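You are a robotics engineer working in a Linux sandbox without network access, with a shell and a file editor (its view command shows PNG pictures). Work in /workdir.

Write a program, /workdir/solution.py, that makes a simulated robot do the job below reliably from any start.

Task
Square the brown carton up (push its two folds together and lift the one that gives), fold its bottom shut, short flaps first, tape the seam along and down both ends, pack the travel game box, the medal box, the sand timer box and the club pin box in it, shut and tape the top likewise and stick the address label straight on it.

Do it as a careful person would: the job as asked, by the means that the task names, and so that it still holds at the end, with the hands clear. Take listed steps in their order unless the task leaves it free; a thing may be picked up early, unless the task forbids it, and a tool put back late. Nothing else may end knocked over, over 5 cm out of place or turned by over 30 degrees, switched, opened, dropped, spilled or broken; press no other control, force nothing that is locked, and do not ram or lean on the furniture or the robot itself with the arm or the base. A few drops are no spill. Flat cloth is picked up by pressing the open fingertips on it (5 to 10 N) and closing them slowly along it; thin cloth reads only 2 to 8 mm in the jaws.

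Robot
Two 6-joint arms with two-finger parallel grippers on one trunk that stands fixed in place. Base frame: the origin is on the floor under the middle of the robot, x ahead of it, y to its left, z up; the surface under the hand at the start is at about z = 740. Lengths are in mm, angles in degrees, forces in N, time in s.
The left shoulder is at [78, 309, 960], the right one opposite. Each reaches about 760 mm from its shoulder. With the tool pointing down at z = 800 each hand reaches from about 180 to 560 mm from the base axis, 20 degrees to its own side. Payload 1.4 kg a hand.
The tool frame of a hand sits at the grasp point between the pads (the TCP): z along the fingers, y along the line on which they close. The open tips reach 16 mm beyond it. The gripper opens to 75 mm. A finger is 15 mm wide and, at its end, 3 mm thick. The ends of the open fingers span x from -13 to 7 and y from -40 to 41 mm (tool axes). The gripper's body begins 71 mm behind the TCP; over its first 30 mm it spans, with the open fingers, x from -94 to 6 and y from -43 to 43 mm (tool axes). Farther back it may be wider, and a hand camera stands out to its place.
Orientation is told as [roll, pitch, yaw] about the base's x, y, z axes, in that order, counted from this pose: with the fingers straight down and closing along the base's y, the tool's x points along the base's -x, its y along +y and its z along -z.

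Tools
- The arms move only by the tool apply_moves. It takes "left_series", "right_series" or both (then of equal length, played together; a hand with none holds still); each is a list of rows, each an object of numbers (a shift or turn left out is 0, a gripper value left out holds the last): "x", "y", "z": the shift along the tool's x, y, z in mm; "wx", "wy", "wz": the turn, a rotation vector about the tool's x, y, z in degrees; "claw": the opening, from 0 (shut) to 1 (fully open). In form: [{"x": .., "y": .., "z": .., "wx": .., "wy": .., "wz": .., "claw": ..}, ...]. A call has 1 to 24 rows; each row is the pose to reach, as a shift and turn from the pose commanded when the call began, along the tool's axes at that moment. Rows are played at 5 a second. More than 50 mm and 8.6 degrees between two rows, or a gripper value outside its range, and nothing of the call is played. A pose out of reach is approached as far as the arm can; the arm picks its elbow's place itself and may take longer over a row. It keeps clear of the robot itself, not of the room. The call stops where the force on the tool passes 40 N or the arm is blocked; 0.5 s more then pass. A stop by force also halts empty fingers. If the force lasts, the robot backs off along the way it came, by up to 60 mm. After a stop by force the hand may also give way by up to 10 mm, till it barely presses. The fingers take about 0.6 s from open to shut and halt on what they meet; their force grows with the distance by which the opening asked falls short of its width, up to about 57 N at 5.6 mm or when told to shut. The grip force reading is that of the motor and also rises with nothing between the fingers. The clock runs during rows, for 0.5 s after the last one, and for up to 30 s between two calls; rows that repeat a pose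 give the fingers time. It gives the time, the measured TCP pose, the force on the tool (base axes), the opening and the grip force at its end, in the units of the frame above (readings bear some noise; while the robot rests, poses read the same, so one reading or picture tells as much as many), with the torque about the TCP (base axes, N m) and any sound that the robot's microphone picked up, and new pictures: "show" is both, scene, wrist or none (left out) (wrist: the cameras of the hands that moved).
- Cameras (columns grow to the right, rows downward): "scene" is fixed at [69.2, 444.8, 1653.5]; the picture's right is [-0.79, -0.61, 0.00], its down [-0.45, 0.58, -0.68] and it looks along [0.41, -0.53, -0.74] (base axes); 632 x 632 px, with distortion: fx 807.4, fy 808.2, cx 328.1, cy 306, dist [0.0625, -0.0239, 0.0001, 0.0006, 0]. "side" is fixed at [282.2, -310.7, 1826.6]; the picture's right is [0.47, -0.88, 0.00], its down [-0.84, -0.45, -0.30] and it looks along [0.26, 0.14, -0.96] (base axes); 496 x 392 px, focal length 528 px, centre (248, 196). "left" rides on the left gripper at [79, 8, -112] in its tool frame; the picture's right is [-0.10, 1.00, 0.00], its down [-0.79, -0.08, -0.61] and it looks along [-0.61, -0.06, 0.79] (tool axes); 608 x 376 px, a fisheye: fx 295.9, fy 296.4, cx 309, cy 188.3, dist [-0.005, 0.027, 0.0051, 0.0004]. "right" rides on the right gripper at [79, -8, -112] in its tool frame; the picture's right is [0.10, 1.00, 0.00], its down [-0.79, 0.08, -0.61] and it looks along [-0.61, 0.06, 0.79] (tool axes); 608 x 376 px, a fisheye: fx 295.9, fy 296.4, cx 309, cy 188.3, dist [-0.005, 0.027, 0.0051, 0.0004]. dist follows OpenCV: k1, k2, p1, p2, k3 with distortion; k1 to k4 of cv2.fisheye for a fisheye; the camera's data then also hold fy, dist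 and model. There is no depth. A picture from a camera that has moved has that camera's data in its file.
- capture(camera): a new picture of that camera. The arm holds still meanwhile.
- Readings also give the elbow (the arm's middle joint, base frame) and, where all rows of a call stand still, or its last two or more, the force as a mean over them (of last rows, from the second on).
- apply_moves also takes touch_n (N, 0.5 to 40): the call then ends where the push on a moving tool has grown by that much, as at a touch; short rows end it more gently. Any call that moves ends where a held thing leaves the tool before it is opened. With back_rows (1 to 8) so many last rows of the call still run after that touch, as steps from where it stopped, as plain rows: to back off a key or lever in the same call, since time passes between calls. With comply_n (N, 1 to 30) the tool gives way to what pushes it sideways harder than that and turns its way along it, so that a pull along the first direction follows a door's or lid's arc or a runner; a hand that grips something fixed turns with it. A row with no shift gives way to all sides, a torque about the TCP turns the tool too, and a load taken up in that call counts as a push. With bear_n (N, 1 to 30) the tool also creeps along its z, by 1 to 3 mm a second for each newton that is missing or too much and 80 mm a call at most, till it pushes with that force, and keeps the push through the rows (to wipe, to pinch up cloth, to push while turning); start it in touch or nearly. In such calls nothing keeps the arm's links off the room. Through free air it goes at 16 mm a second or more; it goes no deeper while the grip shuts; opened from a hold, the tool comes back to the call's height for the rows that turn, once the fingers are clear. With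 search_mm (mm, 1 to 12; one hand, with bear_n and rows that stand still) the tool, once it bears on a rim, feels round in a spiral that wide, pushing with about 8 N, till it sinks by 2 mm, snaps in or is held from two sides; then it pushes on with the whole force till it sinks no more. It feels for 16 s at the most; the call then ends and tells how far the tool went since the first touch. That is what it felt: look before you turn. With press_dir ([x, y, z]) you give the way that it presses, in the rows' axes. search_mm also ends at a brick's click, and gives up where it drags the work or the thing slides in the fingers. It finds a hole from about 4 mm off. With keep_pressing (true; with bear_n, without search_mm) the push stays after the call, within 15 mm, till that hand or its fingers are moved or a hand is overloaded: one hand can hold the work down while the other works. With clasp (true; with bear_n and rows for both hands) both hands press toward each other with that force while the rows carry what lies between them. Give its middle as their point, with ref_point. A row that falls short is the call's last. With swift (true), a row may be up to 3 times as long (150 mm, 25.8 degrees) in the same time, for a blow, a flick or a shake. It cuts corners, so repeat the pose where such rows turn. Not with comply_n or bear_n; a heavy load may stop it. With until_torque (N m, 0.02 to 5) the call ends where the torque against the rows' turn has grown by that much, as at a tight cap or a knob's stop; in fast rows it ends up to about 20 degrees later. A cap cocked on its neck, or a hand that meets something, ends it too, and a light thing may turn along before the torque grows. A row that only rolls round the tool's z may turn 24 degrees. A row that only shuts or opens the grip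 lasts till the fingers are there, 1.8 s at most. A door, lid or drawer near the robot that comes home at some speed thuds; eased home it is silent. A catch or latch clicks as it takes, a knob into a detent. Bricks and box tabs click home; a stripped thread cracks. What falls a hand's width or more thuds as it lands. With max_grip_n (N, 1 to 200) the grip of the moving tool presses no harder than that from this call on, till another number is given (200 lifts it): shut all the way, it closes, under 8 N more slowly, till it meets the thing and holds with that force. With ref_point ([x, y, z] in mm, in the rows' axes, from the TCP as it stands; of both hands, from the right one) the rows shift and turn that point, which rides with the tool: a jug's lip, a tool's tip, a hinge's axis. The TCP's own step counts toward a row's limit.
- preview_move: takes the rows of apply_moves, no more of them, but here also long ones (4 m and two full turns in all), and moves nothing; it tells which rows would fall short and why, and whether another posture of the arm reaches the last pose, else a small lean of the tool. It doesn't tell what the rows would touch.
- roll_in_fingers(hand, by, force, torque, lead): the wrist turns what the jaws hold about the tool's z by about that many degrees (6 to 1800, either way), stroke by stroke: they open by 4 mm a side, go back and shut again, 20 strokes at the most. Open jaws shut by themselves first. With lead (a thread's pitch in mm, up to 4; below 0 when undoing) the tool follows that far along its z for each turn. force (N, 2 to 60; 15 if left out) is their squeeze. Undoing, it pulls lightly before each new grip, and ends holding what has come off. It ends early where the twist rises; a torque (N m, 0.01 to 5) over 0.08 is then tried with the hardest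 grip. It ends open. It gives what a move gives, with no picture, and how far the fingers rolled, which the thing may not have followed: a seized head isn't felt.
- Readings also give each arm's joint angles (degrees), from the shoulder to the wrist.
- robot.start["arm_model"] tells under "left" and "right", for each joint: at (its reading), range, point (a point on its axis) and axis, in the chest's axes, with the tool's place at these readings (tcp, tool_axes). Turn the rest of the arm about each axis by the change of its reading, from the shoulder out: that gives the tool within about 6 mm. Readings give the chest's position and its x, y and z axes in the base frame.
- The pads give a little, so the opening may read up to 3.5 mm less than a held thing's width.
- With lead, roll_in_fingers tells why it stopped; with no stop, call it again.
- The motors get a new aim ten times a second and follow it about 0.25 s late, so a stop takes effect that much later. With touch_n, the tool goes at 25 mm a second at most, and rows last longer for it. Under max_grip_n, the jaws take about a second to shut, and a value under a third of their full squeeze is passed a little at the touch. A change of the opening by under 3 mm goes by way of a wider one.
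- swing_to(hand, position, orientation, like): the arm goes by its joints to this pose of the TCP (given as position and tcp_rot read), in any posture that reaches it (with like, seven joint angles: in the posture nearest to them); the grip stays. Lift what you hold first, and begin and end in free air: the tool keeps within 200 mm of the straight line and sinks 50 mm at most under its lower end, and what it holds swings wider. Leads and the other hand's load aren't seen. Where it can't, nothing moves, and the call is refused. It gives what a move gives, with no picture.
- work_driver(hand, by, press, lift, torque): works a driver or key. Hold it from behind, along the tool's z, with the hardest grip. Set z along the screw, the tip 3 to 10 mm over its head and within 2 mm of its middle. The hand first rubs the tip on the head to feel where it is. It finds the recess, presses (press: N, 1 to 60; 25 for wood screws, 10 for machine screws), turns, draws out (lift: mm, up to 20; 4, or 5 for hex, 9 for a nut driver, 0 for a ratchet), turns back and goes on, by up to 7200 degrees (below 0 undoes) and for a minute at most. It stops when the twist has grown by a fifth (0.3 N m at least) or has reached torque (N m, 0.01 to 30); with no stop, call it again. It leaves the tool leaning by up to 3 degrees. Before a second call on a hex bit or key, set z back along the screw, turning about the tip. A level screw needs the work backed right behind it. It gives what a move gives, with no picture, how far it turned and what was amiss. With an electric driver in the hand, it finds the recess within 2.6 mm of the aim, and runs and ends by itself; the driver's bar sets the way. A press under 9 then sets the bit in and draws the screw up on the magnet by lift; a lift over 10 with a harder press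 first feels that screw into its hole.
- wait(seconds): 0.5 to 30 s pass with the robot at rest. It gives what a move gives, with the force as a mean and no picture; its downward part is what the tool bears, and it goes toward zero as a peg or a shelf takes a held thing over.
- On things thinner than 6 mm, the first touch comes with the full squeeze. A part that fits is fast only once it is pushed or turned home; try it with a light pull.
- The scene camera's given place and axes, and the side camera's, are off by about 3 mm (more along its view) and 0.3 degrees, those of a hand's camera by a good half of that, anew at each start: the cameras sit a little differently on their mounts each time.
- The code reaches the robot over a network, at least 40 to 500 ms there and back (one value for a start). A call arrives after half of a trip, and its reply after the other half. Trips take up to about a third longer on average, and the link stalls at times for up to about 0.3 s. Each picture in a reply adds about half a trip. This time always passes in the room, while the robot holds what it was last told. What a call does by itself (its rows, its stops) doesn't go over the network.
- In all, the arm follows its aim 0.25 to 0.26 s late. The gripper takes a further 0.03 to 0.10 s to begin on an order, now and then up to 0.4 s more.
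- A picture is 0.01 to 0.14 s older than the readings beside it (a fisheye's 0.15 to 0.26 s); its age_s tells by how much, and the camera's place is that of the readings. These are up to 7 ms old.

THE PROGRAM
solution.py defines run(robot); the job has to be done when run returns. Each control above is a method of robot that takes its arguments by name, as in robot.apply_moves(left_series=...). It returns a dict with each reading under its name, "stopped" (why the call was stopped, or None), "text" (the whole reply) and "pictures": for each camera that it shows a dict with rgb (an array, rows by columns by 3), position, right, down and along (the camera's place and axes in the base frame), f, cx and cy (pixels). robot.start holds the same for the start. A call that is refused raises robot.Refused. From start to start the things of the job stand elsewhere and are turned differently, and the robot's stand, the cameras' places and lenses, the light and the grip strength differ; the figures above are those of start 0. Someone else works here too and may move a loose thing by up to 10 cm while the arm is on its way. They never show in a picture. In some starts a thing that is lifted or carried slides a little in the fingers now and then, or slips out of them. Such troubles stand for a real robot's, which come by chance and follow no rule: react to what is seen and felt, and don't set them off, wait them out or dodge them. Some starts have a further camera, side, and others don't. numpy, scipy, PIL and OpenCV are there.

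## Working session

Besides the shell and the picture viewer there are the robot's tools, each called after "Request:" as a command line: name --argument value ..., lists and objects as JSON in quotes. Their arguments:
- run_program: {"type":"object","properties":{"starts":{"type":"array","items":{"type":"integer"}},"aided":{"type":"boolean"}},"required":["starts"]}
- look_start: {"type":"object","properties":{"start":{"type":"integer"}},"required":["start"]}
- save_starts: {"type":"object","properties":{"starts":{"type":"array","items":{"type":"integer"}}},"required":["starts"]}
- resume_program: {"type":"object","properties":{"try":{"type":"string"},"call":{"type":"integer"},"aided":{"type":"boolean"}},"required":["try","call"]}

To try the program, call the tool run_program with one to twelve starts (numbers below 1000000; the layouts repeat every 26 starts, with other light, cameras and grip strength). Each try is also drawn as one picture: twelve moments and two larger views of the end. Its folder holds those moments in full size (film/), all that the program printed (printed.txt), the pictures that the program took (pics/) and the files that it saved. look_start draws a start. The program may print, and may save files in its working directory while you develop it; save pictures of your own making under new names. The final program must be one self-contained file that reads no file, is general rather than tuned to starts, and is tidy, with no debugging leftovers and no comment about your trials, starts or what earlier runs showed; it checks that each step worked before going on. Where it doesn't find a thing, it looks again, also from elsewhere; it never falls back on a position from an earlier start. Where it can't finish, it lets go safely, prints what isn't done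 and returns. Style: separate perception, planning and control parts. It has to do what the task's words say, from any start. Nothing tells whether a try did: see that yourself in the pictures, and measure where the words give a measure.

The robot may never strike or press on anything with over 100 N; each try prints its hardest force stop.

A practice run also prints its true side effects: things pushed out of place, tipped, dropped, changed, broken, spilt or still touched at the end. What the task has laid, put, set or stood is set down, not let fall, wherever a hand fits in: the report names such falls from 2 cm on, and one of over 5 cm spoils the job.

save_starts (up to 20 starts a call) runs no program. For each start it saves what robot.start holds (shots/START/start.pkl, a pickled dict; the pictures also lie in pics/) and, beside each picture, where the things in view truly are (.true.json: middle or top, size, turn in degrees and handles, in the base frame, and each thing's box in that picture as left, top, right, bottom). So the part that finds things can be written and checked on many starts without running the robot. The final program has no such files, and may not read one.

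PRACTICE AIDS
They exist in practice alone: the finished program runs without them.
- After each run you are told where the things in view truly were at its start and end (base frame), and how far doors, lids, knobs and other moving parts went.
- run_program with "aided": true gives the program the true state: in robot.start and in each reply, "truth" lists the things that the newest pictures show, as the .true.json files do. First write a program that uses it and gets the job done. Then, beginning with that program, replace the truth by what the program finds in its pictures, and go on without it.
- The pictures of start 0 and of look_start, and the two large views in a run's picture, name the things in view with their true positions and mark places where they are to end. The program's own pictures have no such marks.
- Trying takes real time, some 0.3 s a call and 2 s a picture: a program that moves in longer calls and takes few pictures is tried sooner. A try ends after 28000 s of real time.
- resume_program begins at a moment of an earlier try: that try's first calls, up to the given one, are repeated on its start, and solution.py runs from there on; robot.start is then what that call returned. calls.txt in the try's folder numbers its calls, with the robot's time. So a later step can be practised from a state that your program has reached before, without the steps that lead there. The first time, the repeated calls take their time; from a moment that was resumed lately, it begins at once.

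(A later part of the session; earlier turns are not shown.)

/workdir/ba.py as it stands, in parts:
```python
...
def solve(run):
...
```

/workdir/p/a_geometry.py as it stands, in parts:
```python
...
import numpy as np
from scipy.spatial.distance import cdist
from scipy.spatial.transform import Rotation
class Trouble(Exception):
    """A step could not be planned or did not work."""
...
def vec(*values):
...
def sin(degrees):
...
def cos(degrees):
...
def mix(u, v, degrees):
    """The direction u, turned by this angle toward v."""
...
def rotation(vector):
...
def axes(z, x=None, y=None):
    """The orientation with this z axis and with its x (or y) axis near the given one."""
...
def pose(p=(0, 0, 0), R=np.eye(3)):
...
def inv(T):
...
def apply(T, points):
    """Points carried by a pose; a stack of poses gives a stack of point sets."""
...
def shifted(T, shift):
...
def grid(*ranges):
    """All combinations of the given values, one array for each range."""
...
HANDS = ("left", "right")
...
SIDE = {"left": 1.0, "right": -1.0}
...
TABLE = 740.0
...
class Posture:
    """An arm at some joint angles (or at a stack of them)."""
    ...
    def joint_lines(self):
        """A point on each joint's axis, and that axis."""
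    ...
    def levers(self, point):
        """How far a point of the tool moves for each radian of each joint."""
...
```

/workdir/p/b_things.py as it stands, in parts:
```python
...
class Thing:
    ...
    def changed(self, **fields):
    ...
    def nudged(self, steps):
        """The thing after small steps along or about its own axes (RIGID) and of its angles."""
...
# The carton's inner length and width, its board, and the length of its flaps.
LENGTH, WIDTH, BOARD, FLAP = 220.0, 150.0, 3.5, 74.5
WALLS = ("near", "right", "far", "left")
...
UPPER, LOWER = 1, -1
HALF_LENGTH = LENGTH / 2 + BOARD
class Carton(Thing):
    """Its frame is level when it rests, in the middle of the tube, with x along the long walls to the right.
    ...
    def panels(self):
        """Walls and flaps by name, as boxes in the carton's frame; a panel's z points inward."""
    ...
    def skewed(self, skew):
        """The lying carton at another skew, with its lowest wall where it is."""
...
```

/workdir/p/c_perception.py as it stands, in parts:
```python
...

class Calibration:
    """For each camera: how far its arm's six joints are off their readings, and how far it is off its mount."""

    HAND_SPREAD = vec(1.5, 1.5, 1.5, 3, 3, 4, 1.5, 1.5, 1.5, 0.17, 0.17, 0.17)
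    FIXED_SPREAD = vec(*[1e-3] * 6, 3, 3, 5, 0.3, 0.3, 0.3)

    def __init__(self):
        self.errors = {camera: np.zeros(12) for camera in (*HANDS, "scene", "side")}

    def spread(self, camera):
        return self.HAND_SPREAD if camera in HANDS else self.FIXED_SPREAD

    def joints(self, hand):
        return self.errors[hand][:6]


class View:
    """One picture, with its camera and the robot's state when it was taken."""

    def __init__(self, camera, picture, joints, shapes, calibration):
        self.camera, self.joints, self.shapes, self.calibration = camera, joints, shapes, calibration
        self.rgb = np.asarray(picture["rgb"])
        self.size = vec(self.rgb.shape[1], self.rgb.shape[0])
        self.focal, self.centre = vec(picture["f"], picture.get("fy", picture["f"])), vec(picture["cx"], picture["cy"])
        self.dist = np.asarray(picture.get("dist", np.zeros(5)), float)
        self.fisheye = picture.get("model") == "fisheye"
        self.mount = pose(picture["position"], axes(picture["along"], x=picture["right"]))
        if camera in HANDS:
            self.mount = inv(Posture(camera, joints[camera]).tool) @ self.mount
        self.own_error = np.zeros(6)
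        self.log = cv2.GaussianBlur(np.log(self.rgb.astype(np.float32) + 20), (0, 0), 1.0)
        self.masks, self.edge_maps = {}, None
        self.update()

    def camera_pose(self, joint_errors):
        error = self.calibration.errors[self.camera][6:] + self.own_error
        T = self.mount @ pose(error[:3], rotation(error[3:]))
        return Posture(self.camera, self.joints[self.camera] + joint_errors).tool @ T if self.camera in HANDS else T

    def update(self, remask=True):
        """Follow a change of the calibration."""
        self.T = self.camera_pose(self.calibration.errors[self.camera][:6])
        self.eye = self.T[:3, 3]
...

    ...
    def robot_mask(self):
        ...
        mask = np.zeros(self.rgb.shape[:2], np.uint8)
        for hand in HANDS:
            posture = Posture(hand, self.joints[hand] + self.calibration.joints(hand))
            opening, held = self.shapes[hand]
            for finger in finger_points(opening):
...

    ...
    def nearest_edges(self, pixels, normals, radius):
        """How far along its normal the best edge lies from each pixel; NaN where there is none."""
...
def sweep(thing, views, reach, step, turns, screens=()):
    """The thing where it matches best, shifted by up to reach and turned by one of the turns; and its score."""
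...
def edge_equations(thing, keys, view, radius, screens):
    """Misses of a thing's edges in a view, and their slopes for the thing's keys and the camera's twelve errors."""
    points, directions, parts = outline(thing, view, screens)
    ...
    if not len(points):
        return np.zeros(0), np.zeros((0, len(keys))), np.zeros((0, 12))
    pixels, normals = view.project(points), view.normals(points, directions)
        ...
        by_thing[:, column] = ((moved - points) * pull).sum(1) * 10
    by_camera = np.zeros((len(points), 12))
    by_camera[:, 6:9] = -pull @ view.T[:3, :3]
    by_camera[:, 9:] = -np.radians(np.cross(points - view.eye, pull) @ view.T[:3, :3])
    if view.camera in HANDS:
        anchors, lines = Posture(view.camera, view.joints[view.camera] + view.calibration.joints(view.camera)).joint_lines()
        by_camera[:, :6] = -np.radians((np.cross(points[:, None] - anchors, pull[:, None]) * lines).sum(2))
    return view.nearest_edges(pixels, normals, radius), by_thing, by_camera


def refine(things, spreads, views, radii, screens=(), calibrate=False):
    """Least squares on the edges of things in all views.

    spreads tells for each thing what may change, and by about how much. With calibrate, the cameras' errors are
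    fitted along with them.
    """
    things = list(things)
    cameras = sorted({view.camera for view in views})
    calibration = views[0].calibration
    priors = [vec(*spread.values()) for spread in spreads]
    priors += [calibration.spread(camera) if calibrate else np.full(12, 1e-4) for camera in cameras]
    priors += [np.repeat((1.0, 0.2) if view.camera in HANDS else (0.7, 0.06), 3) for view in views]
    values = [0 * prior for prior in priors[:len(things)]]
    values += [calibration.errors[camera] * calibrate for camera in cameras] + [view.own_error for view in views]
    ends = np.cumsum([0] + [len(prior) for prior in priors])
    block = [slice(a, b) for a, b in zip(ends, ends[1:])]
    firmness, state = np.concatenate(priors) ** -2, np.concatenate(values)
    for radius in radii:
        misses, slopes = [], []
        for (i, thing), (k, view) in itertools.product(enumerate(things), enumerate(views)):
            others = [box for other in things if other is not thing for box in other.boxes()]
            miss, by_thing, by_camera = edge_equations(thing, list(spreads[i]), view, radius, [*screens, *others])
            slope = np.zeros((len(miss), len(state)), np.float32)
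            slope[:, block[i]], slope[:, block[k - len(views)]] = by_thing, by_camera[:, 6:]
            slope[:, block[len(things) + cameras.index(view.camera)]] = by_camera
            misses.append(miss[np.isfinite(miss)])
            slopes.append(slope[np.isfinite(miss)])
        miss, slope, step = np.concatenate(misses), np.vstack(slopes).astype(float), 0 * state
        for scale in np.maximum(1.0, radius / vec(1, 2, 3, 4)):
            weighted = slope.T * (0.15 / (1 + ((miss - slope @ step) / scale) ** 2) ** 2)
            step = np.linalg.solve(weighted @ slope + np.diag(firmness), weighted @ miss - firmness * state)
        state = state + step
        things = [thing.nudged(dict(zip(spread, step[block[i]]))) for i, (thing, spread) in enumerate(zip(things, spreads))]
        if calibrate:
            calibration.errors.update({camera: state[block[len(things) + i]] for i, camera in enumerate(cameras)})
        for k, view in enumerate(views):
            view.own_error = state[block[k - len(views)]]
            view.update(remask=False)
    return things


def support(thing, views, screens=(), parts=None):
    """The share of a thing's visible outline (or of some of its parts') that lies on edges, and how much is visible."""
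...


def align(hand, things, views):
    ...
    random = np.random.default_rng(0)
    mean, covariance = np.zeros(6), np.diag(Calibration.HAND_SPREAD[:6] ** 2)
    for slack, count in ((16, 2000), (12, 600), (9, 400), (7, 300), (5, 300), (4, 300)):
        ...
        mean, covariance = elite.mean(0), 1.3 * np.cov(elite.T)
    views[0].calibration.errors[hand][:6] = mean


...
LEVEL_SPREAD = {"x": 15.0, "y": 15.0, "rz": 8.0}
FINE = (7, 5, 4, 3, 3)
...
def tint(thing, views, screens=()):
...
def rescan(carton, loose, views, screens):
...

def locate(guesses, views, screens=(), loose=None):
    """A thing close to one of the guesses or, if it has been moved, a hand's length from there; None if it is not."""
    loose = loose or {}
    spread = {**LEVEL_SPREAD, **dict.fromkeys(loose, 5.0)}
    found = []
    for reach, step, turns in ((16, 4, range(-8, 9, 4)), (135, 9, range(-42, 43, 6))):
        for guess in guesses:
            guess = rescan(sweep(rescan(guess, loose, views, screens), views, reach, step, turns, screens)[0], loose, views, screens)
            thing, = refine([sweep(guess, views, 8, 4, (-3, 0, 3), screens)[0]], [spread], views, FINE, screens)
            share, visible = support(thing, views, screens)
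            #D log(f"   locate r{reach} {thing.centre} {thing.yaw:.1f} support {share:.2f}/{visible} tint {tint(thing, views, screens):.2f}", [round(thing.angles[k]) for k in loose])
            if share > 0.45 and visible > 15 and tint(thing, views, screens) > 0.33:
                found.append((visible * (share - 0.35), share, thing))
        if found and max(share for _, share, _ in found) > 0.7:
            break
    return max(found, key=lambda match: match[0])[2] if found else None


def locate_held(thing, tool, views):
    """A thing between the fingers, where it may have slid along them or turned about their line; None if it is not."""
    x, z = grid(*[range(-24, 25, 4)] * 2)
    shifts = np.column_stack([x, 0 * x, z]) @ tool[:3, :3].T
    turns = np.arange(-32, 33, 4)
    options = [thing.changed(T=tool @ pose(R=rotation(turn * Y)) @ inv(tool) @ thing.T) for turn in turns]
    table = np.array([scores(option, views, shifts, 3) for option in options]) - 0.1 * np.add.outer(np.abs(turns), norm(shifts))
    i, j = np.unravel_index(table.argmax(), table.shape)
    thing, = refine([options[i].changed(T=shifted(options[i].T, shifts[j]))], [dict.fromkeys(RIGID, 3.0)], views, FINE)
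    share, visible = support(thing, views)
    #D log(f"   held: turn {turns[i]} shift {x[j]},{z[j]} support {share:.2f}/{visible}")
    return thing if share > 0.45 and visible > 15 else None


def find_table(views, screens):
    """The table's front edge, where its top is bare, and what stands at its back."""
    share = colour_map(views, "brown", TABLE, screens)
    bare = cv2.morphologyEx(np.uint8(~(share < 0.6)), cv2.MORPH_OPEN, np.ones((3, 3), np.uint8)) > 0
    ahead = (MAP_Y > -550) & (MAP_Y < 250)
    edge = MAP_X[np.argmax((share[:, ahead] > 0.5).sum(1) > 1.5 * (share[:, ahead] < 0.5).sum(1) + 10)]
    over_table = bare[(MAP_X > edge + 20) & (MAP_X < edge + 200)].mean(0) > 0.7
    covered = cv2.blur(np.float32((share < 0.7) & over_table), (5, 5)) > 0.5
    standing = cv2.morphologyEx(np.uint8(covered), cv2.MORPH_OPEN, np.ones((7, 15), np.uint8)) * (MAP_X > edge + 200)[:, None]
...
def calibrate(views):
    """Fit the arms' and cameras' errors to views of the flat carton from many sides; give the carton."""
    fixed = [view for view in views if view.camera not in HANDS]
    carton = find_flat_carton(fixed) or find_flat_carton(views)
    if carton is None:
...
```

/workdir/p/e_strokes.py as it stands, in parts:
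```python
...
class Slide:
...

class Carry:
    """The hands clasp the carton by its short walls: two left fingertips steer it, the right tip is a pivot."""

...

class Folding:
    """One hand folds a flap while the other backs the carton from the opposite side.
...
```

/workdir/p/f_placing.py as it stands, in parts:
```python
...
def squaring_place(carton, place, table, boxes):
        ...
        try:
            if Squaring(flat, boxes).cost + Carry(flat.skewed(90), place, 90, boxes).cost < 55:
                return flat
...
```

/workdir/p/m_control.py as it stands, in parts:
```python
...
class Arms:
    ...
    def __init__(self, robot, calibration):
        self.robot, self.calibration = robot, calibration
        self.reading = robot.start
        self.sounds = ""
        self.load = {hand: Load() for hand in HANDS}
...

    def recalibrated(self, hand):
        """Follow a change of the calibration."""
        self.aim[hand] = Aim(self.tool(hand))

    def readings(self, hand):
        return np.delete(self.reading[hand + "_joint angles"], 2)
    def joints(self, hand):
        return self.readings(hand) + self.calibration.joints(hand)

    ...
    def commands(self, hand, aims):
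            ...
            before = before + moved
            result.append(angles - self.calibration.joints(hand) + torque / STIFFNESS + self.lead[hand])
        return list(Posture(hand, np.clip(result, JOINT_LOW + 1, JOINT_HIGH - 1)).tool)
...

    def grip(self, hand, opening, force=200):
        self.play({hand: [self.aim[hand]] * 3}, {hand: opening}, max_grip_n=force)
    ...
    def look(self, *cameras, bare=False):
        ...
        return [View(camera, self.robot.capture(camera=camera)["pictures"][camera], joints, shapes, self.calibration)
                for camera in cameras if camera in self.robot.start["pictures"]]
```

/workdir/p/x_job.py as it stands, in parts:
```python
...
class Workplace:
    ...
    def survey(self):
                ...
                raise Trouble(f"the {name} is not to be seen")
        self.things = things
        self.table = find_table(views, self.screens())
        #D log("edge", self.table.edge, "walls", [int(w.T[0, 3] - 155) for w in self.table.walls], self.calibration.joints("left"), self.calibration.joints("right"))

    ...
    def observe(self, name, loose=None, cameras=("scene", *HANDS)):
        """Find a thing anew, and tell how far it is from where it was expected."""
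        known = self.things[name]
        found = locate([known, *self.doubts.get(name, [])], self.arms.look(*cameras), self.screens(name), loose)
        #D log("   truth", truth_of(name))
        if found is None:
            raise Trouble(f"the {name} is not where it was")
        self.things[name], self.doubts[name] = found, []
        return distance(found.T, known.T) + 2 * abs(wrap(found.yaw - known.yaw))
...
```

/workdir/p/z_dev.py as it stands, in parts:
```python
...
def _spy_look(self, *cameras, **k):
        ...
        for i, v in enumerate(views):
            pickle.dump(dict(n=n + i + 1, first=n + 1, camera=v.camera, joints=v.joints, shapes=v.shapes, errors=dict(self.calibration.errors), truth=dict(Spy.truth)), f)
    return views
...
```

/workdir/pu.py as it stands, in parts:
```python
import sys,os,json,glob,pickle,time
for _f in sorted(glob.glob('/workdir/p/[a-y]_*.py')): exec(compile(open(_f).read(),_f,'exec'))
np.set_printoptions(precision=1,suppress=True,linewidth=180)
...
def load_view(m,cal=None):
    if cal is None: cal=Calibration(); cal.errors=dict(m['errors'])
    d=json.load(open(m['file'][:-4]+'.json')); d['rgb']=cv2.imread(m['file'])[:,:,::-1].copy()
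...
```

```bash
cd /workdir; cat sub.py; cat > /tmp/e1.py <<'EOF'
import sys; sys.path.insert(0,'/workdir')
from sub import sub
s=open('/workdir/p/c_perception.py').read()
a=s.index('class Calibration:'); b=s.index('class View:')
s=s[:a]+'''class Calibration:
    """The errors of the cameras and the arms as far as they are known, and how firmly they are known.

    Each camera is off its mount by a shift and a turn. Each joint is off its reading by an angle that varies slowly
    with that reading.
    """

    PARTS = {"left": slice(0, 24), "right": slice(24, 48), "scene": slice(48, 54), "side": slice(54, 60)}
    MIDDLE, JOINT_SPREAD = vec(0, 0, 100, 40, 90, 0), vec(1, 1, 1, 2, 2, 3)
    HAND_SPREAD = vec(1.5, 1.5, 3, 0.17, 0.17, 0.17, *JOINT_SPREAD, *[0.55] * 12)
    FIXED_SPREAD = vec(3, 3, 5, 0.3, 0.3, 0.3)

    def __init__(self):
        self.firmness = np.diag(np.concatenate([self.HAND_SPREAD] * 2 + [self.FIXED_SPREAD] * 2) ** -2)
        self.errors = np.zeros(len(self.firmness))
        self.accepted = self.errors.copy(), self.firmness

    def of(self, camera):
        return self.errors[self.PARTS[camera]]

    def basis(self, q):
        return np.hstack([np.eye(6), np.diag(sin(q - self.MIDDLE)), np.diag(1 - cos(q - self.MIDDLE))])

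    def joints(self, hand, q):
        """How far the joints of an arm are off these readings."""
        return self.basis(q) @ self.of(hand)[6:]

    def accept(self):
        self.accepted = self.errors.copy(), self.firmness

    def revert(self):
        self.errors, self.firmness = self.accepted[0].copy(), self.accepted[1]

    def touched(self, hand, q, point, height):
        """Learn from a point of the tool that is known to be at this height."""
        posture, slope = Posture(hand, q + self.joints(hand, q)), 0 * self.errors
        slope[self.PARTS[hand]][6:] = np.radians(posture.levers(point)[:, 2]) @ self.basis(q)
        self.firmness = self.firmness + 2 * np.outer(slope, slope)
        self.errors += np.linalg.solve(self.firmness, 2 * slope * (height - apply(posture.tool, point)[2]))
        self.accept()


'''+s[b:]
a=s.index('def refine(');b=s.index('def support(')
s=s[:a]+'''def refine(things, spreads, views, radii, screens=(), calibrate=False):
    """Least squares on the edges of things in all views.

    spreads tells for each thing what may change, and by about how much. With calibrate, the calibration is fitted
    along with them; it is then still to be accepted.
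    """
    things, calibration = list(things), views[0].calibration
    own = ((0.8, 0.12), (0.4, 0.04)) if calibrate else ((2.0, 0.25), (0.7, 0.06))
    priors = [vec(*spread.values()) for spread in spreads] + [np.repeat(own[view.camera not in HANDS], 3) for view in views]
    ends = np.cumsum([0] + [len(prior) for prior in priors])
    block, shared = [slice(a, b) for a, b in zip(ends, ends[1:])], slice(ends[-1], None)
    firmness = block_diag(np.diag(np.concatenate(priors) ** -2), calibration.accepted[1] * (1 if calibrate else 1e8))
    origin = calibration.accepted[0] if calibrate else calibration.errors
    state = np.concatenate([np.zeros(ends[len(things)]), *[view.own_error for view in views], calibration.errors - origin])
    for radius in radii:
        misses, slopes = [], []
        for (i, thing), (k, view) in itertools.product(enumerate(things), enumerate(views)):
            others = [box for other in things if other is not thing for box in other.boxes()]
            miss, by_thing, by_camera = edge_equations(thing, list(spreads[i]), view, radius, [*screens, *others])
            slope = np.zeros((len(miss), len(state)), np.float32)
            slope[:, block[i]], slope[:, block[k - len(views)]] = by_thing, by_camera[:, :6]
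            slope[:, shared][:, Calibration.PARTS[view.camera]] = by_camera
            misses.append(miss[np.isfinite(miss)])
            slopes.append(slope[np.isfinite(miss)])
        miss, slope, step = np.concatenate(misses), np.vstack(slopes).astype(float), 0 * state
        for scale in np.maximum(1.0, radius / vec(1, 2, 3, 4)):
            weighted = slope.T * (0.15 / (1 + ((miss - slope @ step) / scale) ** 2) ** 2)
            normal = weighted @ slope + firmness
            step = np.linalg.solve(normal, weighted @ miss - firmness @ state)
        state = state + step
        things = [thing.nudged(dict(zip(spread, step[block[i]]))) for i, (thing, spread) in enumerate(zip(things, spreads))]
        if calibrate:
            calibration.errors = origin + state[shared]
            calibration.firmness = np.linalg.inv(np.linalg.inv(normal)[shared, shared])
        for k, view in enumerate(views):
            view.own_error = state[block[k - len(views)]]
            view.update(remask=False)
    return things


'''+s[b:]
a=s.index('def locate(');b=s.index('def locate_held(')
s=s[:a]+'''def locate(guesses, views, screens=(), loose=None):
    """A thing close to one of the guesses or, if it has been moved, a hand's length from there; None if it is not.

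    loose gives the values that its angles may have, as far as they are not known.
    """
    loose = loose or {}
    flaps = {key: values for key, values in loose.items() if key != "skew"}
    spread = {**LEVEL_SPREAD, **dict.fromkeys(loose, 5.0)}
    best, most = None, 0
    for reach, step, turns, trust in ((16, 4, range(-8, 9, 4), 1.3), (135, 9, range(-42, 43, 6), 1.0)):
        for guess in guesses:
            shapes = [guess.skewed(skew) for skew in loose["skew"]] if "skew" in loose and reach < 50 else [guess]
            guess, _ = max((sweep(rescan(shape, flaps, views, screens), views, reach, step, turns, screens) for shape in shapes),
                           key=lambda match: match[1])
            guess, _ = sweep(rescan(guess, loose, views, screens), views, 8, 4, (-3, 0, 3), screens)
            for view in views:
                view.reset()
            thing, = refine([guess], [spread], views, FINE, screens)
            share, visible = support(thing, views, screens)
            merit = trust * visible * (share - 0.35)
            #D log(f"   locate r{reach} {thing.centre} {thing.yaw:.1f} support {share:.2f}/{visible} tint {tint(thing, views, screens):.2f}", [round(thing.angles[k]) for k in loose])
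            if share > 0.45 and visible > 15 and tint(thing, views, screens) > 0.33 and merit > most:
                best, most, sure, errors = thing, merit, share > 0.7, [view.own_error for view in views]
        if best and sure:
            break
    if best:
        for view, error in zip(views, errors):
            view.reset(error)
    return best


def learn_from(things, spreads, views, screens=()):
    """Fit the calibration along with things that were found, and keep it if the views then agree well."""
    calibration = views[0].calibration
    fitted = refine(things, spreads, views, (4, 4, 3, 3), screens, calibrate=True)
    if support(fitted[0], views, screens)[0] > 0.6:
        calibration.accept()
        return fitted
    calibration.revert()
    return things


'''+s[b:]
open('/workdir/p/c_perception.py','w').write(s)
sub('a','from scipy.spatial.distance','from scipy.linalg import block_diag\nfrom scipy.spatial.distance')
sub('c','''    def camera_pose(self, joint_errors):
        error = self.calibration.errors[self.camera][6:] + self.own_error
        T = self.mount @ pose(error[:3], rotation(error[3:]))
        return Posture(self.camera, self.joints[self.camera] + joint_errors).tool @ T if self.camera in HANDS else T
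''','''    def posture(self, hand, offsets=0.0):
        return Posture(hand, self.joints[hand] + self.calibration.joints(hand, self.joints[hand]) + offsets)

    def camera_pose(self, offsets=0.0):
        error = self.calibration.of(self.camera)[:6] + self.own_error
        T = self.mount @ pose(error[:3], rotation(error[3:]))
        return self.posture(self.camera, offsets).tool @ T if self.camera in HANDS else T

    def reset(self, own_error=np.zeros(6)):
        self.own_error = own_error
        self.update(remask=False)
''')
sub('c','self.camera_pose(self.calibration.errors[self.camera][:6])','self.camera_pose()')
sub('c','''            posture = Posture(hand, self.joints[hand] + self.calibration.joints(hand))
            opening, held = self.shapes[hand]''','''            posture, (opening, held) = self.posture(hand), self.shapes[hand]''')
sub('c',"the camera's twelve errors","the camera's errors")
sub('c','np.zeros((0, 12))','np.zeros((0, len(view.calibration.of(view.camera))))')
sub('c','''    by_camera = np.zeros((len(points), 12))
    by_camera[:, 6:9] = -pull @ view.T[:3, :3]
    by_camera[:, 9:] = -np.radians(np.cross(points - view.eye, pull) @ view.T[:3, :3])
    if view.camera in HANDS:
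        anchors, lines = Posture(view.camera, view.joints[view.camera] + view.calibration.joints(view.camera)).joint_lines()
        by_camera[:, :6] = -np.radians((np.cross(points[:, None] - anchors, pull[:, None]) * lines).sum(2))
    return view.nearest_edges(pixels, normals, radius), by_thing, by_camera''','''    by_camera = [pull @ view.T[:3, :3], np.radians(np.cross(points - view.eye, pull) @ view.T[:3, :3])]
    if view.camera in HANDS:
        anchors, lines = view.posture(view.camera).joint_lines()
        by_joint = np.radians((np.cross(points[:, None] - anchors, pull[:, None]) * lines).sum(2))
        by_camera.append(by_joint @ view.calibration.basis(view.joints[view.camera]))
    return view.nearest_edges(pixels, normals, radius), by_thing, -np.hstack(by_camera)''')
sub('c','np.diag(Calibration.HAND_SPREAD[:6] ** 2)','np.diag((1.5 * Calibration.JOINT_SPREAD) ** 2)')
sub('c','views[0].calibration.errors[hand][:6] = mean','views[0].calibration.of(hand)[6:12] += mean')
sub('c','''    """Fit the arms' and cameras' errors to views of the flat carton from many sides; give the carton."""
''','''    """Fit the arms' and cameras' errors to views of the flat carton from many sides; give the carton."""
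    views[0].calibration.revert()
''')
sub('b','FLAP = 220.0, 150.0, 3.5, 74.5','FLAP = 220.0, 150.0, 3.5, 75.0')
sub('m','''        self.reading = robot.start
''','''        self.reading, self.cameras = robot.start, list(robot.start["pictures"])
''')
sub('m','if camera in self.robot.start["pictures"]','if camera in self.cameras')
sub('m','''    def recalibrated(self, hand):
        """Follow a change of the calibration."""
        self.aim[hand] = Aim(self.tool(hand))

''','')
sub('m','self.readings(hand) + self.calibration.joints(hand)','self.readings(hand) + self.calibration.joints(hand, self.readings(hand))')
sub('m','angles - self.calibration.joints(hand) +','angles - self.calibration.joints(hand, angles) +')
sub('m','''    def grip(self''','''    def feel(self, hands, height):
        """Learn from hands whose working points rest on a surface at this height."""
        for hand in hands:
            self.calibration.touched(hand, self.readings(hand), self.aim[hand].point, height)

    def grip(self''')
sub('x','''        for hand in HANDS:
            self.arms.recalibrated(hand)
''','')
sub('x','''        self.things = things
''','''        spreads = [{**LEVEL_SPREAD, "z": 2.0 if name == LABEL else 0.4} for name in things]
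        self.things = dict(zip(things, learn_from(list(things.values()), spreads, views)))
''')
sub('x',', self.calibration.joints("left"), self.calibration.joints("right"))',', self.calibration.of("left")[:12], self.calibration.of("right")[:12])')
sub('x','''        known = self.things[name]
        found = locate([known, *self.doubts.get(name, [])], self.arms.look(*cameras), self.screens(name), loose)
        #D log("   truth", truth_of(name))
        if found is None:
            raise Trouble(f"the {name} is not where it was")
''','''        known, views, screens = self.things[name], self.arms.look(*cameras), self.screens(name)
        found = locate([known, *self.doubts.get(name, [])], views, screens, loose)
        #D log("   truth", truth_of(name))
        if found is None:
            raise Trouble(f"the {name} is not where it was")
        if not any(self.arms.aim[hand].force.any() for hand in HANDS):
            found, = learn_from([found], [{**LEVEL_SPREAD, **dict.fromkeys(loose or (), 5.0)}], views, screens)
            #D log(f"   learnt {found.centre} {found.yaw:.1f} {support(found, views, screens)[0]:.2f}", [round(found.angles[k]) for k in loose or ()])
''')
sub('z','errors=dict(self.calibration.errors)','errors=(self.calibration.errors.copy(), self.calibration.firmness.astype(np.float32))')
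s=open('/workdir/pu.py').read().replace('cal.errors=dict(m[\'errors\'])','cal.errors,cal.firmness=m["errors"][0].copy(),m["errors"][1].astype(float); cal.accept()')
open('/workdir/pu.py','w').write(s)
EOF
python3 /tmp/e1.py; cat t_p1.py | head -40; cat t_plan.py
```

```text
def sub(f,a,b):
    f='/workdir/p/'+[n for n in __import__('os').listdir('/workdir/p') if n.startswith(f+'_')][0]
    s=open(f).read(); assert s.count(a)==1,(f,s.count(a),a); open(f,'w').write(s.replace(a,b))
exec(open('pu.py').read()); exec_dev()
B=[TRUNK,TABLE_TOP]
ARMS={h:whole_arm(h,SURVEY[h][0],hand_balls(h,75)) for h in HANDS}
def T(f,w=21):
    LAST.clear(); t=time.time()
    try: r=f()
    except Trouble as e: r=None
    return (' '.join(f"{h[0]}{c:2d}/{m:2d}/{r_:2d}" for h,c,m,r_ in LAST)).ljust(w)+('|' if r else 'X')
def up(x,y,yaw,fl): return Carton(x,y,yaw).skewed(90).rolled().at(x,y,yaw).folded(WALLS,fl,LOWER).resting()
def hold(c):
    h=Holding(c,B); balls=[]
    for s,z,l in ((20,12,0),(100,12,0),(100,12,30),(100,12,52),(132,12,52),(126,-60,52),(130,-60,35)):
        T_=roller_aim(c,TAPING_GRASP,s,z,l).T; balls.append(whole_arm('right',joint_angles('right',T_),np.vstack([hand_balls('right',22),placed(inv(TAPING_GRASP),Gun.BALLS)])))
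    h.plan_aside(c,B,np.vstack(balls)); return h
if __name__=='__main__':
 t0=time.time()
 for name,fl in (('bottom',0),('top',90)):
  print(name,'short, crease l, crease r, hold, (carry)')
  for yaw in (-44,-52):
    for x in (400,440):
      for y in (-140,-220):
        c=up(x,y,yaw,fl); ly=c.folded(WALLS,90).rolled()
        print(yaw,x,y,T(lambda:Folding(c,SHORT,B),19),*[T(lambda:Creasing(c.folded(SHORT,55),w,B,ARMS),19) for w in SHORT],T(lambda:hold(c),19),
          *([T(lambda:Carry(Carton(*p).skewed(90),c,90,B),19) for p in ((400,-260,-90),(530,-290,-80))] if not fl else [T(lambda:Carry(ly,ly,90,B),19)]))
 print(time.time()-t0)
exec(open('t_p1.py').read().split("if __name__")[0])
L=pickle.load(open('layouts.pkl','rb'))
def layout(s):
    o=L[s]; edge=245 if s==25 else o['tb'][0]
    bare=np.ones((len(MAP_X),len(MAP_Y)),bool); bare[:,MAP_Y>340]=False; bare[MAP_X>edge+450]=False
    walls=[Box(pose([edge+450+155,-290,TABLE]),vec(155,190,260))]
    things={'carton':Carton(*o['c']),'gun':Gun(o['g']),'label':Label(o['l']),**{n:Item(n,T) for n,T in o['its'].items()}}
    return things,Table(edge,bare,walls)
def P(T): return '(%3.0f,%4.0f,%4.0f)'%(T[0,3],T[1,3],heading(T[:3,0]))
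def one(s):
    th,tb=layout(s); out=[f'{s:2d}']; t0=time.process_time()
    def boxes(*wo): return [TRUNK,TABLE_TOP]+tb.walls+[b for n,t in th.items() if n not in wo for b in t.obstacles()]
    try:
        fixed=boxes('carton',*Item.SIZES)
        W=work_place(th['carton'],th['label'],tb,fixed); out.append('W'+P(W.T))
        flat=squaring_place(th['carton'],W,tb,fixed); moved=distance(flat.T,th['carton'].T)>1 or abs(flat.yaw-th['carton'].yaw)>1
        out.append('S'+P(th['carton'].T)+('->'+P(flat.T) if moved else ''))
        keep=squaring_zones(th['carton'],flat,W)+[work_zone(W)]
        for n in Item.SIZES:
            if room_to_boxes(placed(th[n].T,body(th[n])),keep)<0:
                tr=parking(th[n],tb,boxes(n),keep,ARMS); th[n]=th[n].changed(T=tr.path[-1]); out.append(f'park {n[:5]} {tr.hand[0]}{tr.cost:.0f}')
        if moved: Slide(th['carton'],flat,boxes('carton'))
        th['carton']=W
        g=th['gun']; m=joint_margin(joint_angles('right',g.T@TAPING_GRASP)); out.append(f'gun m{m:.0f}')
        if m<6:
            tr=turning_gun(g,tb,boxes('gun'),[work_zone(W)],ARMS); out.append(f'{P(tr.path[-1])}c{tr.cost:.0f}')
        c=W.folded(WALLS,90,LOWER).resting(); th['carton']=c; packed={}
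        for n in Item.SIZES:
            o=n[:5]
            for k in range(4):
                tr,fin=packing(th[n],c,packed,tb,boxes(n,'carton'),ARMS); th[n]=th[n].changed(T=tr.path[-1]); o+=f' {tr.hand[0]}{tr.cost:.0f}'
                if fin: break
            else: o+='!!'
            packed[n]=th[n]; out.append(o)
    except Trouble as e: out.append('FAIL '+str(e))
    print(*out,f'{time.process_time()-t0:.0f}s',flush=True)
if __name__=='__main__':
    for s in eval(sys.argv[1]): one(s)
```

```bash
cd /workdir; cat > /tmp/e2.py <<'EOF'
import sys; sys.path.insert(0,'/workdir')
from sub import sub
s=open('/workdir/p/e_strokes.py').read()
a=s.index('class Carry:'); b=s.index('class Folding:')
s=s[:a]+'''def rolling(carton, goal, roll, lift=18.0):
    """The carton on its way to a goal: lifted, moved while it rolls with its near side going up, and set down."""
    places = []
    for share in np.linspace(0, 1, 13):
        T = between(carton, goal, share).T @ pose(R=rotation(-roll * share * X))
        lowest = min(box.T[2, 3] - np.abs(box.T[2, :3]) @ box.half for box in carton.changed(T=T).boxes())
        places.append(carton.changed(T=shifted(T, (TABLE + lift - lowest) * Z)))
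    return [carton, *places, carton.changed(T=shifted(places[-1].T, -lift * Z))]


class Standing:
    """One hand pinches the upper of the flaps that point toward the robot, and stands the lying carton up by it."""

    FLAP, BITE, OPENING = ("far", LOWER), 26.0, 36.0

    def __init__(self, carton, goal, boxes):
        path = rolling(carton, goal, 90)
        options = along, swing, _ = grid(range(-90, 91, 15), range(-70, 71, 10), (-1, 1))

        def stage(place, back=0.0):
            others = [box for name, box in zip(place.panels(), place.boxes()) if name != self.FLAP]
            return self.aim(place, back, options), boxes + others

        stages = [stage(place) for place in (path[0], *path[1:-1:4])] + [stage(place, 55) for place in (path[0], path[-1])]
        cost = np.abs(along) / 10 + np.abs(swing) / 8
        self.hand, choice = cheapest(HANDS, lambda hand: choose(hand, stages, cost, self.OPENING))
        self.style, self.cost = [option[choice.index] for option in options], choice.cost

    def aim(self, carton, back=0.0, style=None):
        along, swing, flip = style or self.style
        T, length = carton.T @ carton.panels()[self.FLAP].T, carton.T[:3, 0]
        R = axes(mix(-T[:3, 1], length, swing), y=np.multiply.outer(flip, T[:3, 2]))
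        return reach(apply(T, (FLAP / 2 - self.BITE) * Y) + np.multiply.outer(along, length) - back * R[..., 2], R)


class Clasping:
    """The hands clasp the carton by its short walls: two left fingertips steer it, the right tip is a pivot."""

    FORCE, OPENING = 6.0, 60.0

    def __init__(self, carton, goal, roll, boxes):
        path = rolling(carton, goal, roll)
        places = [path[0], *path[1:-1:4], path[-1]]
        spin, tilt = grid(range(0, 360, 15), range(-50, 51, 10))
        line = mix(Y, Z, spin)
        options = {"left": axes(mix(X, np.cross(X, line), tilt), y=line),
                   "right": ORIENTATIONS[np.abs(slant(ORIENTATIONS, -between(carton, goal, 0.5).T[:3, 0]) - 45) < 22]}
        costs = {"left": np.abs(tilt) / 4,
                 "right": sum(np.abs(slant(options["right"], -place.T[:3, 0]) - 45) for place in (carton, goal)) / 4}
        self.R, self.cost, arm = {}, 0.0, None
        for hand, R in options.items():
            stages = [(self.aim(hand, place, R=R), boxes + place.boxes()) for place in places]
            stages += [(self.aim(hand, place, back=30, R=R), boxes) for place in (path[0], path[-1])]
            choice = choose(hand, stages, costs[hand], self.OPENING * (hand == "left"), arm)
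            self.R[hand], arm = R[choice.index], choice.arm
            self.cost += choice.cost

    def aim(self, hand, carton, share=0.0, back=0.0, R=None):
        R = self.R[hand] if R is None else R
        way = SIDE[hand] * carton.T[:3, 0]
        aim = touch(carton.centre - (HALF_LENGTH + back) * way, carton.T[:3, :3] @ R if hand == "left" else R, way)
        return aim.pressing(share * (self.FORCE * way + 0.6 * Z))


'''+s[b:]
open('/workdir/p/e_strokes.py','w').write(s)
sub('f','Carry(flat.skewed(90), place, 90, boxes)','Standing(flat.skewed(90), place, boxes)')
EOF
python3 /tmp/e2.py; cat > t_st.py <<'EOF'
exec(open('t_p1.py').read().split("if __name__")[0])
t0=time.time()
for W in ((410,-170,-57),(440,-230,-57)):
  c=up(*W,0)
  for p in ((365,-267,-89),(533,-302,-92),(409,-196,-80),(500,-220,-60),(450,-260,-70),(430,-170,-57),(480,-170,-57),(480,-170,-80),(480,-260,-100)):
    o=[]
    def f():
        s=Standing(Carton(*p).skewed(90),c,B); o.append((s.hand,s.style)); return s
    print(W,p,T(f),o)
print(time.time()-t0)
EOF
OMP_NUM_THREADS=1 timeout 200 python3 t_st.py | sed 's/np.float64//g'
```

```text
(410, -170, -57) (365, -267, -89)                      X []
(410, -170, -57) (533, -302, -92) l13/12/15            | [('left', [(15.0), (50.0), (-1.0)])]
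(410, -170, -57) (409, -196, -80)                      X []
(410, -170, -57) (500, -220, -60)                      X []
(410, -170, -57) (450, -260, -70)                      X []
(410, -170, -57) (430, -170, -57)                      X []
(410, -170, -57) (480, -170, -57)                      X []
(410, -170, -57) (480, -170, -80)                      X []
(410, -170, -57) (480, -260, -100) l56/ 5/ 5            | [('left', [(75.0), (60.0), (-1.0)])]
(440, -230, -57) (365, -267, -89)                      X []
(440, -230, -57) (533, -302, -92) l18/ 8/20            | [('left', [(0.0), (60.0), (-1.0)])]
(440, -230, -57) (409, -196, -80)                      X []
(440, -230, -57) (500, -220, -60)                      X []
(440, -230, -57) (450, -260, -70)                      X []
(440, -230, -57) (430, -170, -57)                      X []
(440, -230, -57) (480, -170, -57)                      X []
(440, -230, -57) (480, -170, -80)                      X []
(440, -230, -57) (480, -260, -100)                      X []
0.39763355255126953
```

```bash
cd /workdir; for f in e22 e23 e24 e25 e27; do echo "## $f"; cat exp/$f.py | cut -c1-260; done
```

```text
## e22
def run(robot):
    g = Rig(robot, state=(32,113))
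    KEY=["bottom flap"]
    K=Kpose(420,-170,-50,90,866)
    W={"right":"front","left":"back"}
    d=-K[:3,0]; n=flap_pt(K,"front",-1,0,0)[1]
    O={h:g.aim[h].T[:3,:3] for h in HANDS}
    def moved(A,h): return Aim(A.T,A.force,A.point*[1,0,1] if h=="right" else A.point)
    def both(P,a,s=1,off=0):
        B="left" if P=="right" else "right"
        A=push_flap(K,W[P],-1,a,O[P],r=61,torque=430*s,off=off,drag=0.0)
        n=flap_pt(K,W[P],-1,0,0)[1]
        return {P:moved(A,P),B:moved(back_wall(K,W[B],-1,O[B],max(0,0.9*A.force@n),off=off,h=-12 if B=="left" else 25),B)}
    def seq(ws,**k): g.go(**{h:[w[h] for w in ws] for h in HANDS},**k)
    bias={h:np.zeros(3) for h in HANDS}
    def servo(w,gain=0.7):
        seq([{h:Aim(shifted(A.T,bias[h]),A.force,A.point) for h,A in w.items()}],step=8)
        e={h:apply(A.T,A.point)-apply(g.read(h),A.point) for h,A in w.items()}
        for h in w: bias[h]+=gain*e[h]
        print(g.n,*[f"{h[0]} e{e[h]} F{g.force(h)}" for h in HANDS])
        return e
    for P in ("left","right"):
        for h in HANDS: bias[h][:]=0
        servo(both(P,0,0,18)); servo(both(P,0,0,4))
        servo(both(P,3,0.5)); 
        a=8
        for i in range(20):
            e=servo(both(P,a,min(1,0.5+a/30)))[P]
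            lag=e@flap_pt(K,W[P],-1,a,0)[1]
            if i%3==0: g.look("side",KEY)
            if a>=90: break
            if lag<6: a=min(90,a+(7 if a<20 else 11))
        g.wait(10); g.look("side",KEY)
        seq([both(P,a,0) for a in range(90,19,-10)]+[both(P,0,0,18)],step=15,hold=1); g.look("side",KEY)
    g.go(right=shifted(g.aim["right"].T,[0,-100,20]),left=shifted(g.aim["left"].T,[30,30,60]))
    BX=Kboxes(K,{("left",-1):90,("right",-1):90,("back",-1):50,("front",-1):50})+STUFF19+GUN19
    Hd=lambda z,f=0: tip(apply(K,[-75,0,0])*[1,1,0]+Z*z,-d*sin(45)-Z*cos(45),y=n,force=(0,0,-f),point=vec(0,0,17))
    if joint_margin("left",Hd(985).T)<3: n=-n
    travel(g,"left",Hd(990).T,BX,1); g.look("side",KEY)
    g.go(left=[Hd(965,1),Hd(950,4),Hd(922,8)],step=8,hold=1); g.tell("hold",["left"]); g.look("side",KEY)
    g.go(left=Hd(922,13),step=8,hold=1); g.tell("hold",["left"]); g.look("side",KEY); g.look("left")
    G=pose([414,-586,769],turn(Z,10))
    H=grasp(30,-55,gz=-3)
    travel(g,"right",shifted(G@H,80*Z),BX,0.7); g.tell("at gun")
    g.go(right=G@H,step=15,hold=2)
    g.grip("right",0); g.tell("shut",["right"])
    g.load["right"]=(4.2,apply(inv(H),[20,0,0]))
    g.go(right=shifted(G@H,200*Z),step=25)
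    g.look("side",KEY+["gun"]); g.look("scene",["gun"]); g.look("right")
## e23
C0=(420,-172); PSI=129.5; TOP=920.5
H=grasp(30,-55,gz=-3); P=apply(inv(H),ROLLER); D=level(PSI)
def roll_at(s,z,lean,f=(0,0)):
    return Aim(gun(C0,PSI,s,z,lean)@H,D*f[0]+Z*f[1],P)
def tapes(g): print([t for t in g.seen.get("truth",[]) if "tape" in t["name"] and "gun" not in t["name"]])
def run(robot):
    g = Rig(robot, state=(33,171))
    KEY=["bottom flap","gun"]
    g.load["right"]=(4.2,apply(inv(H),[20,0,0]))
    K=Kpose(420,-172,-50,90,866)
    for s,z in ((-170,868),(-126,868),(-126,920),(-100,933),(0,933),(113,933),(126,868)):
        print(s,z,[int(joint_margin("right",roll_at(s,z,l).T)) for l in range(-30,91,15)])
    BX=Kboxes(K,{(w,-1):90 for w in WALLS})+STUFF19
    travel(g,"right",roll_at(-165,868,0).T,BX,held=placed(inv(H),GUN_BALLS)); g.tell("pre",["right"])
    g.look("scene",KEY)
    g.go(right=[roll_at(-130,868,0),roll_at(-126,868,0,(5,0))],step=8,hold=2); g.tell("press"); g.look("scene",KEY); tapes(g)
    g.go(right=[roll_at(-126,895,0,(5,1))],step=6,hold=1); g.tell("up"); g.look("scene",KEY); tapes(g)
    g.go(right=[roll_at(-126,TOP,0,(5,1))]+[roll_at(-113.5-12.5*cos(a),TOP+12.5*sin(a),0,(5*cos(a)+sin(a),-6*sin(a))) for a in (30,60,90)],step=6,hold=1); g.tell("corner"); g.look("scene",KEY); tapes(g)
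    g.go(right=[roll_at(-70,TOP+12.5,10,(1,-8))],step=6,hold=1); g.tell("top"); g.look("scene",KEY); tapes(g)
    g.go(right=[roll_at(-20,TOP+12.5,10,(1,-8))],step=6,hold=1); g.tell("top"); g.look("scene",KEY); tapes(g); g.look("side"); g.look("left"); g.look("right")
## e24
C0=(420,-172); PSI=129.5; TOP=920.5
H=grasp(30,-55,gz=-3); P=apply(inv(H),ROLLER); D=level(PSI); N=np.cross(Z,D)
def roll_at(s,z,lean,f=(0,0)):
    return Aim(gun(C0,PSI,s,z,lean)@H,D*f[0]+Z*f[1],P)
def tapes(g): print([t for t in g.seen.get("truth",[]) if "tape" in t["name"] and "gun" not in t["name"]])
def run(robot):
    g = Rig(robot, state=(34,177))
    KEY=["bottom flap"]
    g.load["right"]=(4.2,apply(inv(H),[20,0,0]))
    K=Kpose(420,-172,-50,90,866)
    g.go(right=[roll_at(-126,TOP-8,0,(4,1)),roll_at(-126,TOP+5,0,(0,1)),roll_at(-124,TOP+24,0,(0,1))],step=6,hold=1); g.tell("corner"); g.look("scene",KEY)
    g.go(right=[roll_at(-100,TOP+24,0,(1,0)),roll_at(-95,TOP+12.5,0,(1,0)),roll_at(-95,TOP+12.5,0,(1,-6))],step=6,hold=1); g.tell("top"); g.look("scene",KEY); tapes(g)
    g.go(right=[roll_at(-50,TOP+12.5,0,(1,-6))],step=6,hold=1); g.tell("top"); g.look("scene",KEY); tapes(g)
    g.go(right=[roll_at(20,TOP+12.5,-5,(1,-6))],step=6,hold=1); g.tell("top"); g.look("scene",KEY); tapes(g); g.look("side"); g.look("left"); g.look("right")
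    A=g.aim["left"]
    g.go(left=[Aim(A.T),Aim(shifted(A.T,Z*30+D*30))],step=8); g.look("scene",KEY); g.wait(10); g.look("scene",KEY)
## e25
C0=(420,-172); PSI=129.5; TOP=920.5
H=grasp(30,-55,gz=-3); P=apply(inv(H),ROLLER); D=level(PSI); N=np.cross(D,Z)
def roll_at(s,z,lean,f=(0,0)):
    return Aim(gun(C0,PSI,s,z,lean)@H,D*f[0]+Z*f[1],P)
def tapes(g): print([t for t in g.seen.get("truth",[]) if "tape" in t["name"] and "gun" not in t["name"]])
def run(robot):
    g = Rig(robot, state=(35,192))
    KEY=["bottom flap"]
    g.load["right"]=(4.2,apply(inv(H),[20,0,0]))
    K=Kpose(420,-172,-50,90,866)
    BX=Kboxes(K,{(w,-1):90 for w in WALLS})+STUFF19
    L=lambda z,f=0,n=52: tip(vec(*C0,z)+D*0+N*n,[-0.16,-0.93,-0.34],x=[-0.76,0.34,-0.56],point=vec(4,0,17),force=-Z*f)
    travel(g,"left",shifted(L(945).T,[10,70,0]),BX+[(pose([430,-185,1050]),vec(50,50,130))],0)
    g.go(right=[roll_at(100,TOP+12.5,5,(1,-6))],step=6,hold=1); g.tell("top"); g.look("scene",KEY)
    g.go(left=[L(940),L(TOP),L(TOP,9)],step=8,hold=1); g.tell("hold")
    g.go(right=[roll_at(100,TOP+12.5,45,(0,-4)),roll_at(102,TOP+12.5,45,(0,0)),roll_at(110,TOP+16,45),roll_at(132,TOP+12,45),roll_at(132,TOP-15,45)],step=6,spin=4,hold=1); g.tell("corner"); g.look("scene",KEY)
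    g.go(right=[roll_at(126,TOP-15,45),roll_at(126,TOP-15,45,(-3,0))],step=6,hold=1); g.tell("wall"); g.look("scene",KEY)
    g.go(right=[roll_at(126,TOP-70,45,(-3,-1))],step=6,hold=1); g.tell("down"); g.look("scene",KEY)
    for lean in (35,25,15):
        B=vec(131,-27,0); G=gun(C0,PSI,126,TOP-70,lean); over=max(0,113.5-(apply(G,B)-vec(*C0,0))@D)
        g.go(right=[roll_at(126+over,TOP-70,lean,(-3,0))],step=6,spin=3,hold=1); g.tell(f"lean {lean}"); g.look("scene",KEY)
    g.go(right=[roll_at(170,TOP-75,15,(0,0))],step=6,hold=1); g.tell("off"); g.look("scene",KEY); g.look("side"); g.look("right")
## e27
C0=(420,-172); PSI=129.5; TOP=920.5
H=grasp(30,-55,gz=-3); P=apply(inv(H),ROLLER); D=level(PSI); N=np.cross(D,Z)
def roll_at(s,z,lean,f=(0,0)):
    return Aim(gun(C0,PSI,s,z,lean)@H,D*f[0]+Z*f[1],P)
def tapes(g): print([t for t in g.seen.get("truth",[]) if "tape" in t["name"] and "gun" not in t["name"]])
def run(robot):
    g = Rig(robot, state=(38,211))
    g.load["right"]=(4.2,apply(inv(H),[20,0,0]))
    K=Kpose(420,-172,-50,90,866)
    A=g.aim["left"]; g.go(left=Aim(A.T,-15*Z,A.point),step=8)
    def at(s,z,lean,f=(0,0)):
        g.go(right=roll_at(s,TOP+z,lean,f),step=6,spin=4)
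        G=g.read("right")@inv(H); p=apply(G,ROLLER)-vec(*C0,TOP); F=g.force("right")
        print(g.n,(s,z,lean),"->",vec(p@D,p@N,p[2]),f"lean {math.degrees(math.atan2(-G[:3,0]@D,-G[2,0])):.0f}",vec(F@D,F[2]))
    at(126,-15,50); at(126,-15,50,(-4,0)); at(126,-15,50,(-5.5,0))
    for z in (-30,-45,-60): at(126,z,50,(-5.5,-1))
    g.look("scene",["flap"])
    for lean in (45,40,35,30,25,20,15,10): at(126+max(0,37-lean)*0.35,-60,lean,(-5.5,0))
    g.look("scene",["flap"])
    at(140,-60,10); at(175,-60,15); at(175,60,15)
    g.go(left=[Aim(A.T),shifted(A.T,Z*25),shifted(A.T,vec(-20,120,40))],step=15)
    BX=Kboxes(K,{(w,-1):90 for w in WALLS})+STUFF19
    G=pose([414,-586,769],turn(Z,10))
    travel(g,"right",shifted(G@H,80*Z),BX,held=placed(inv(H),GUN_BALLS))
    g.go(right=shifted(G@H,3*Z),step=10,hold=1); g.load["right"]=None; g.go(right=G@H); g.grip("right",0.7); g.go(right=shifted(G@H,90*Z),step=20)
    g.look("scene",["gun"])
    travel(g,"left",viewpoint("left",vec(*C0,930)+D*260,vec(*C0,890)+D*113)[1],BX); g.look("left")
    travel(g,"right",viewpoint("right",vec(*C0,990)-D*200-N*100,vec(*C0,900)-D*113)[1],BX+GUN19); g.look("right")
```

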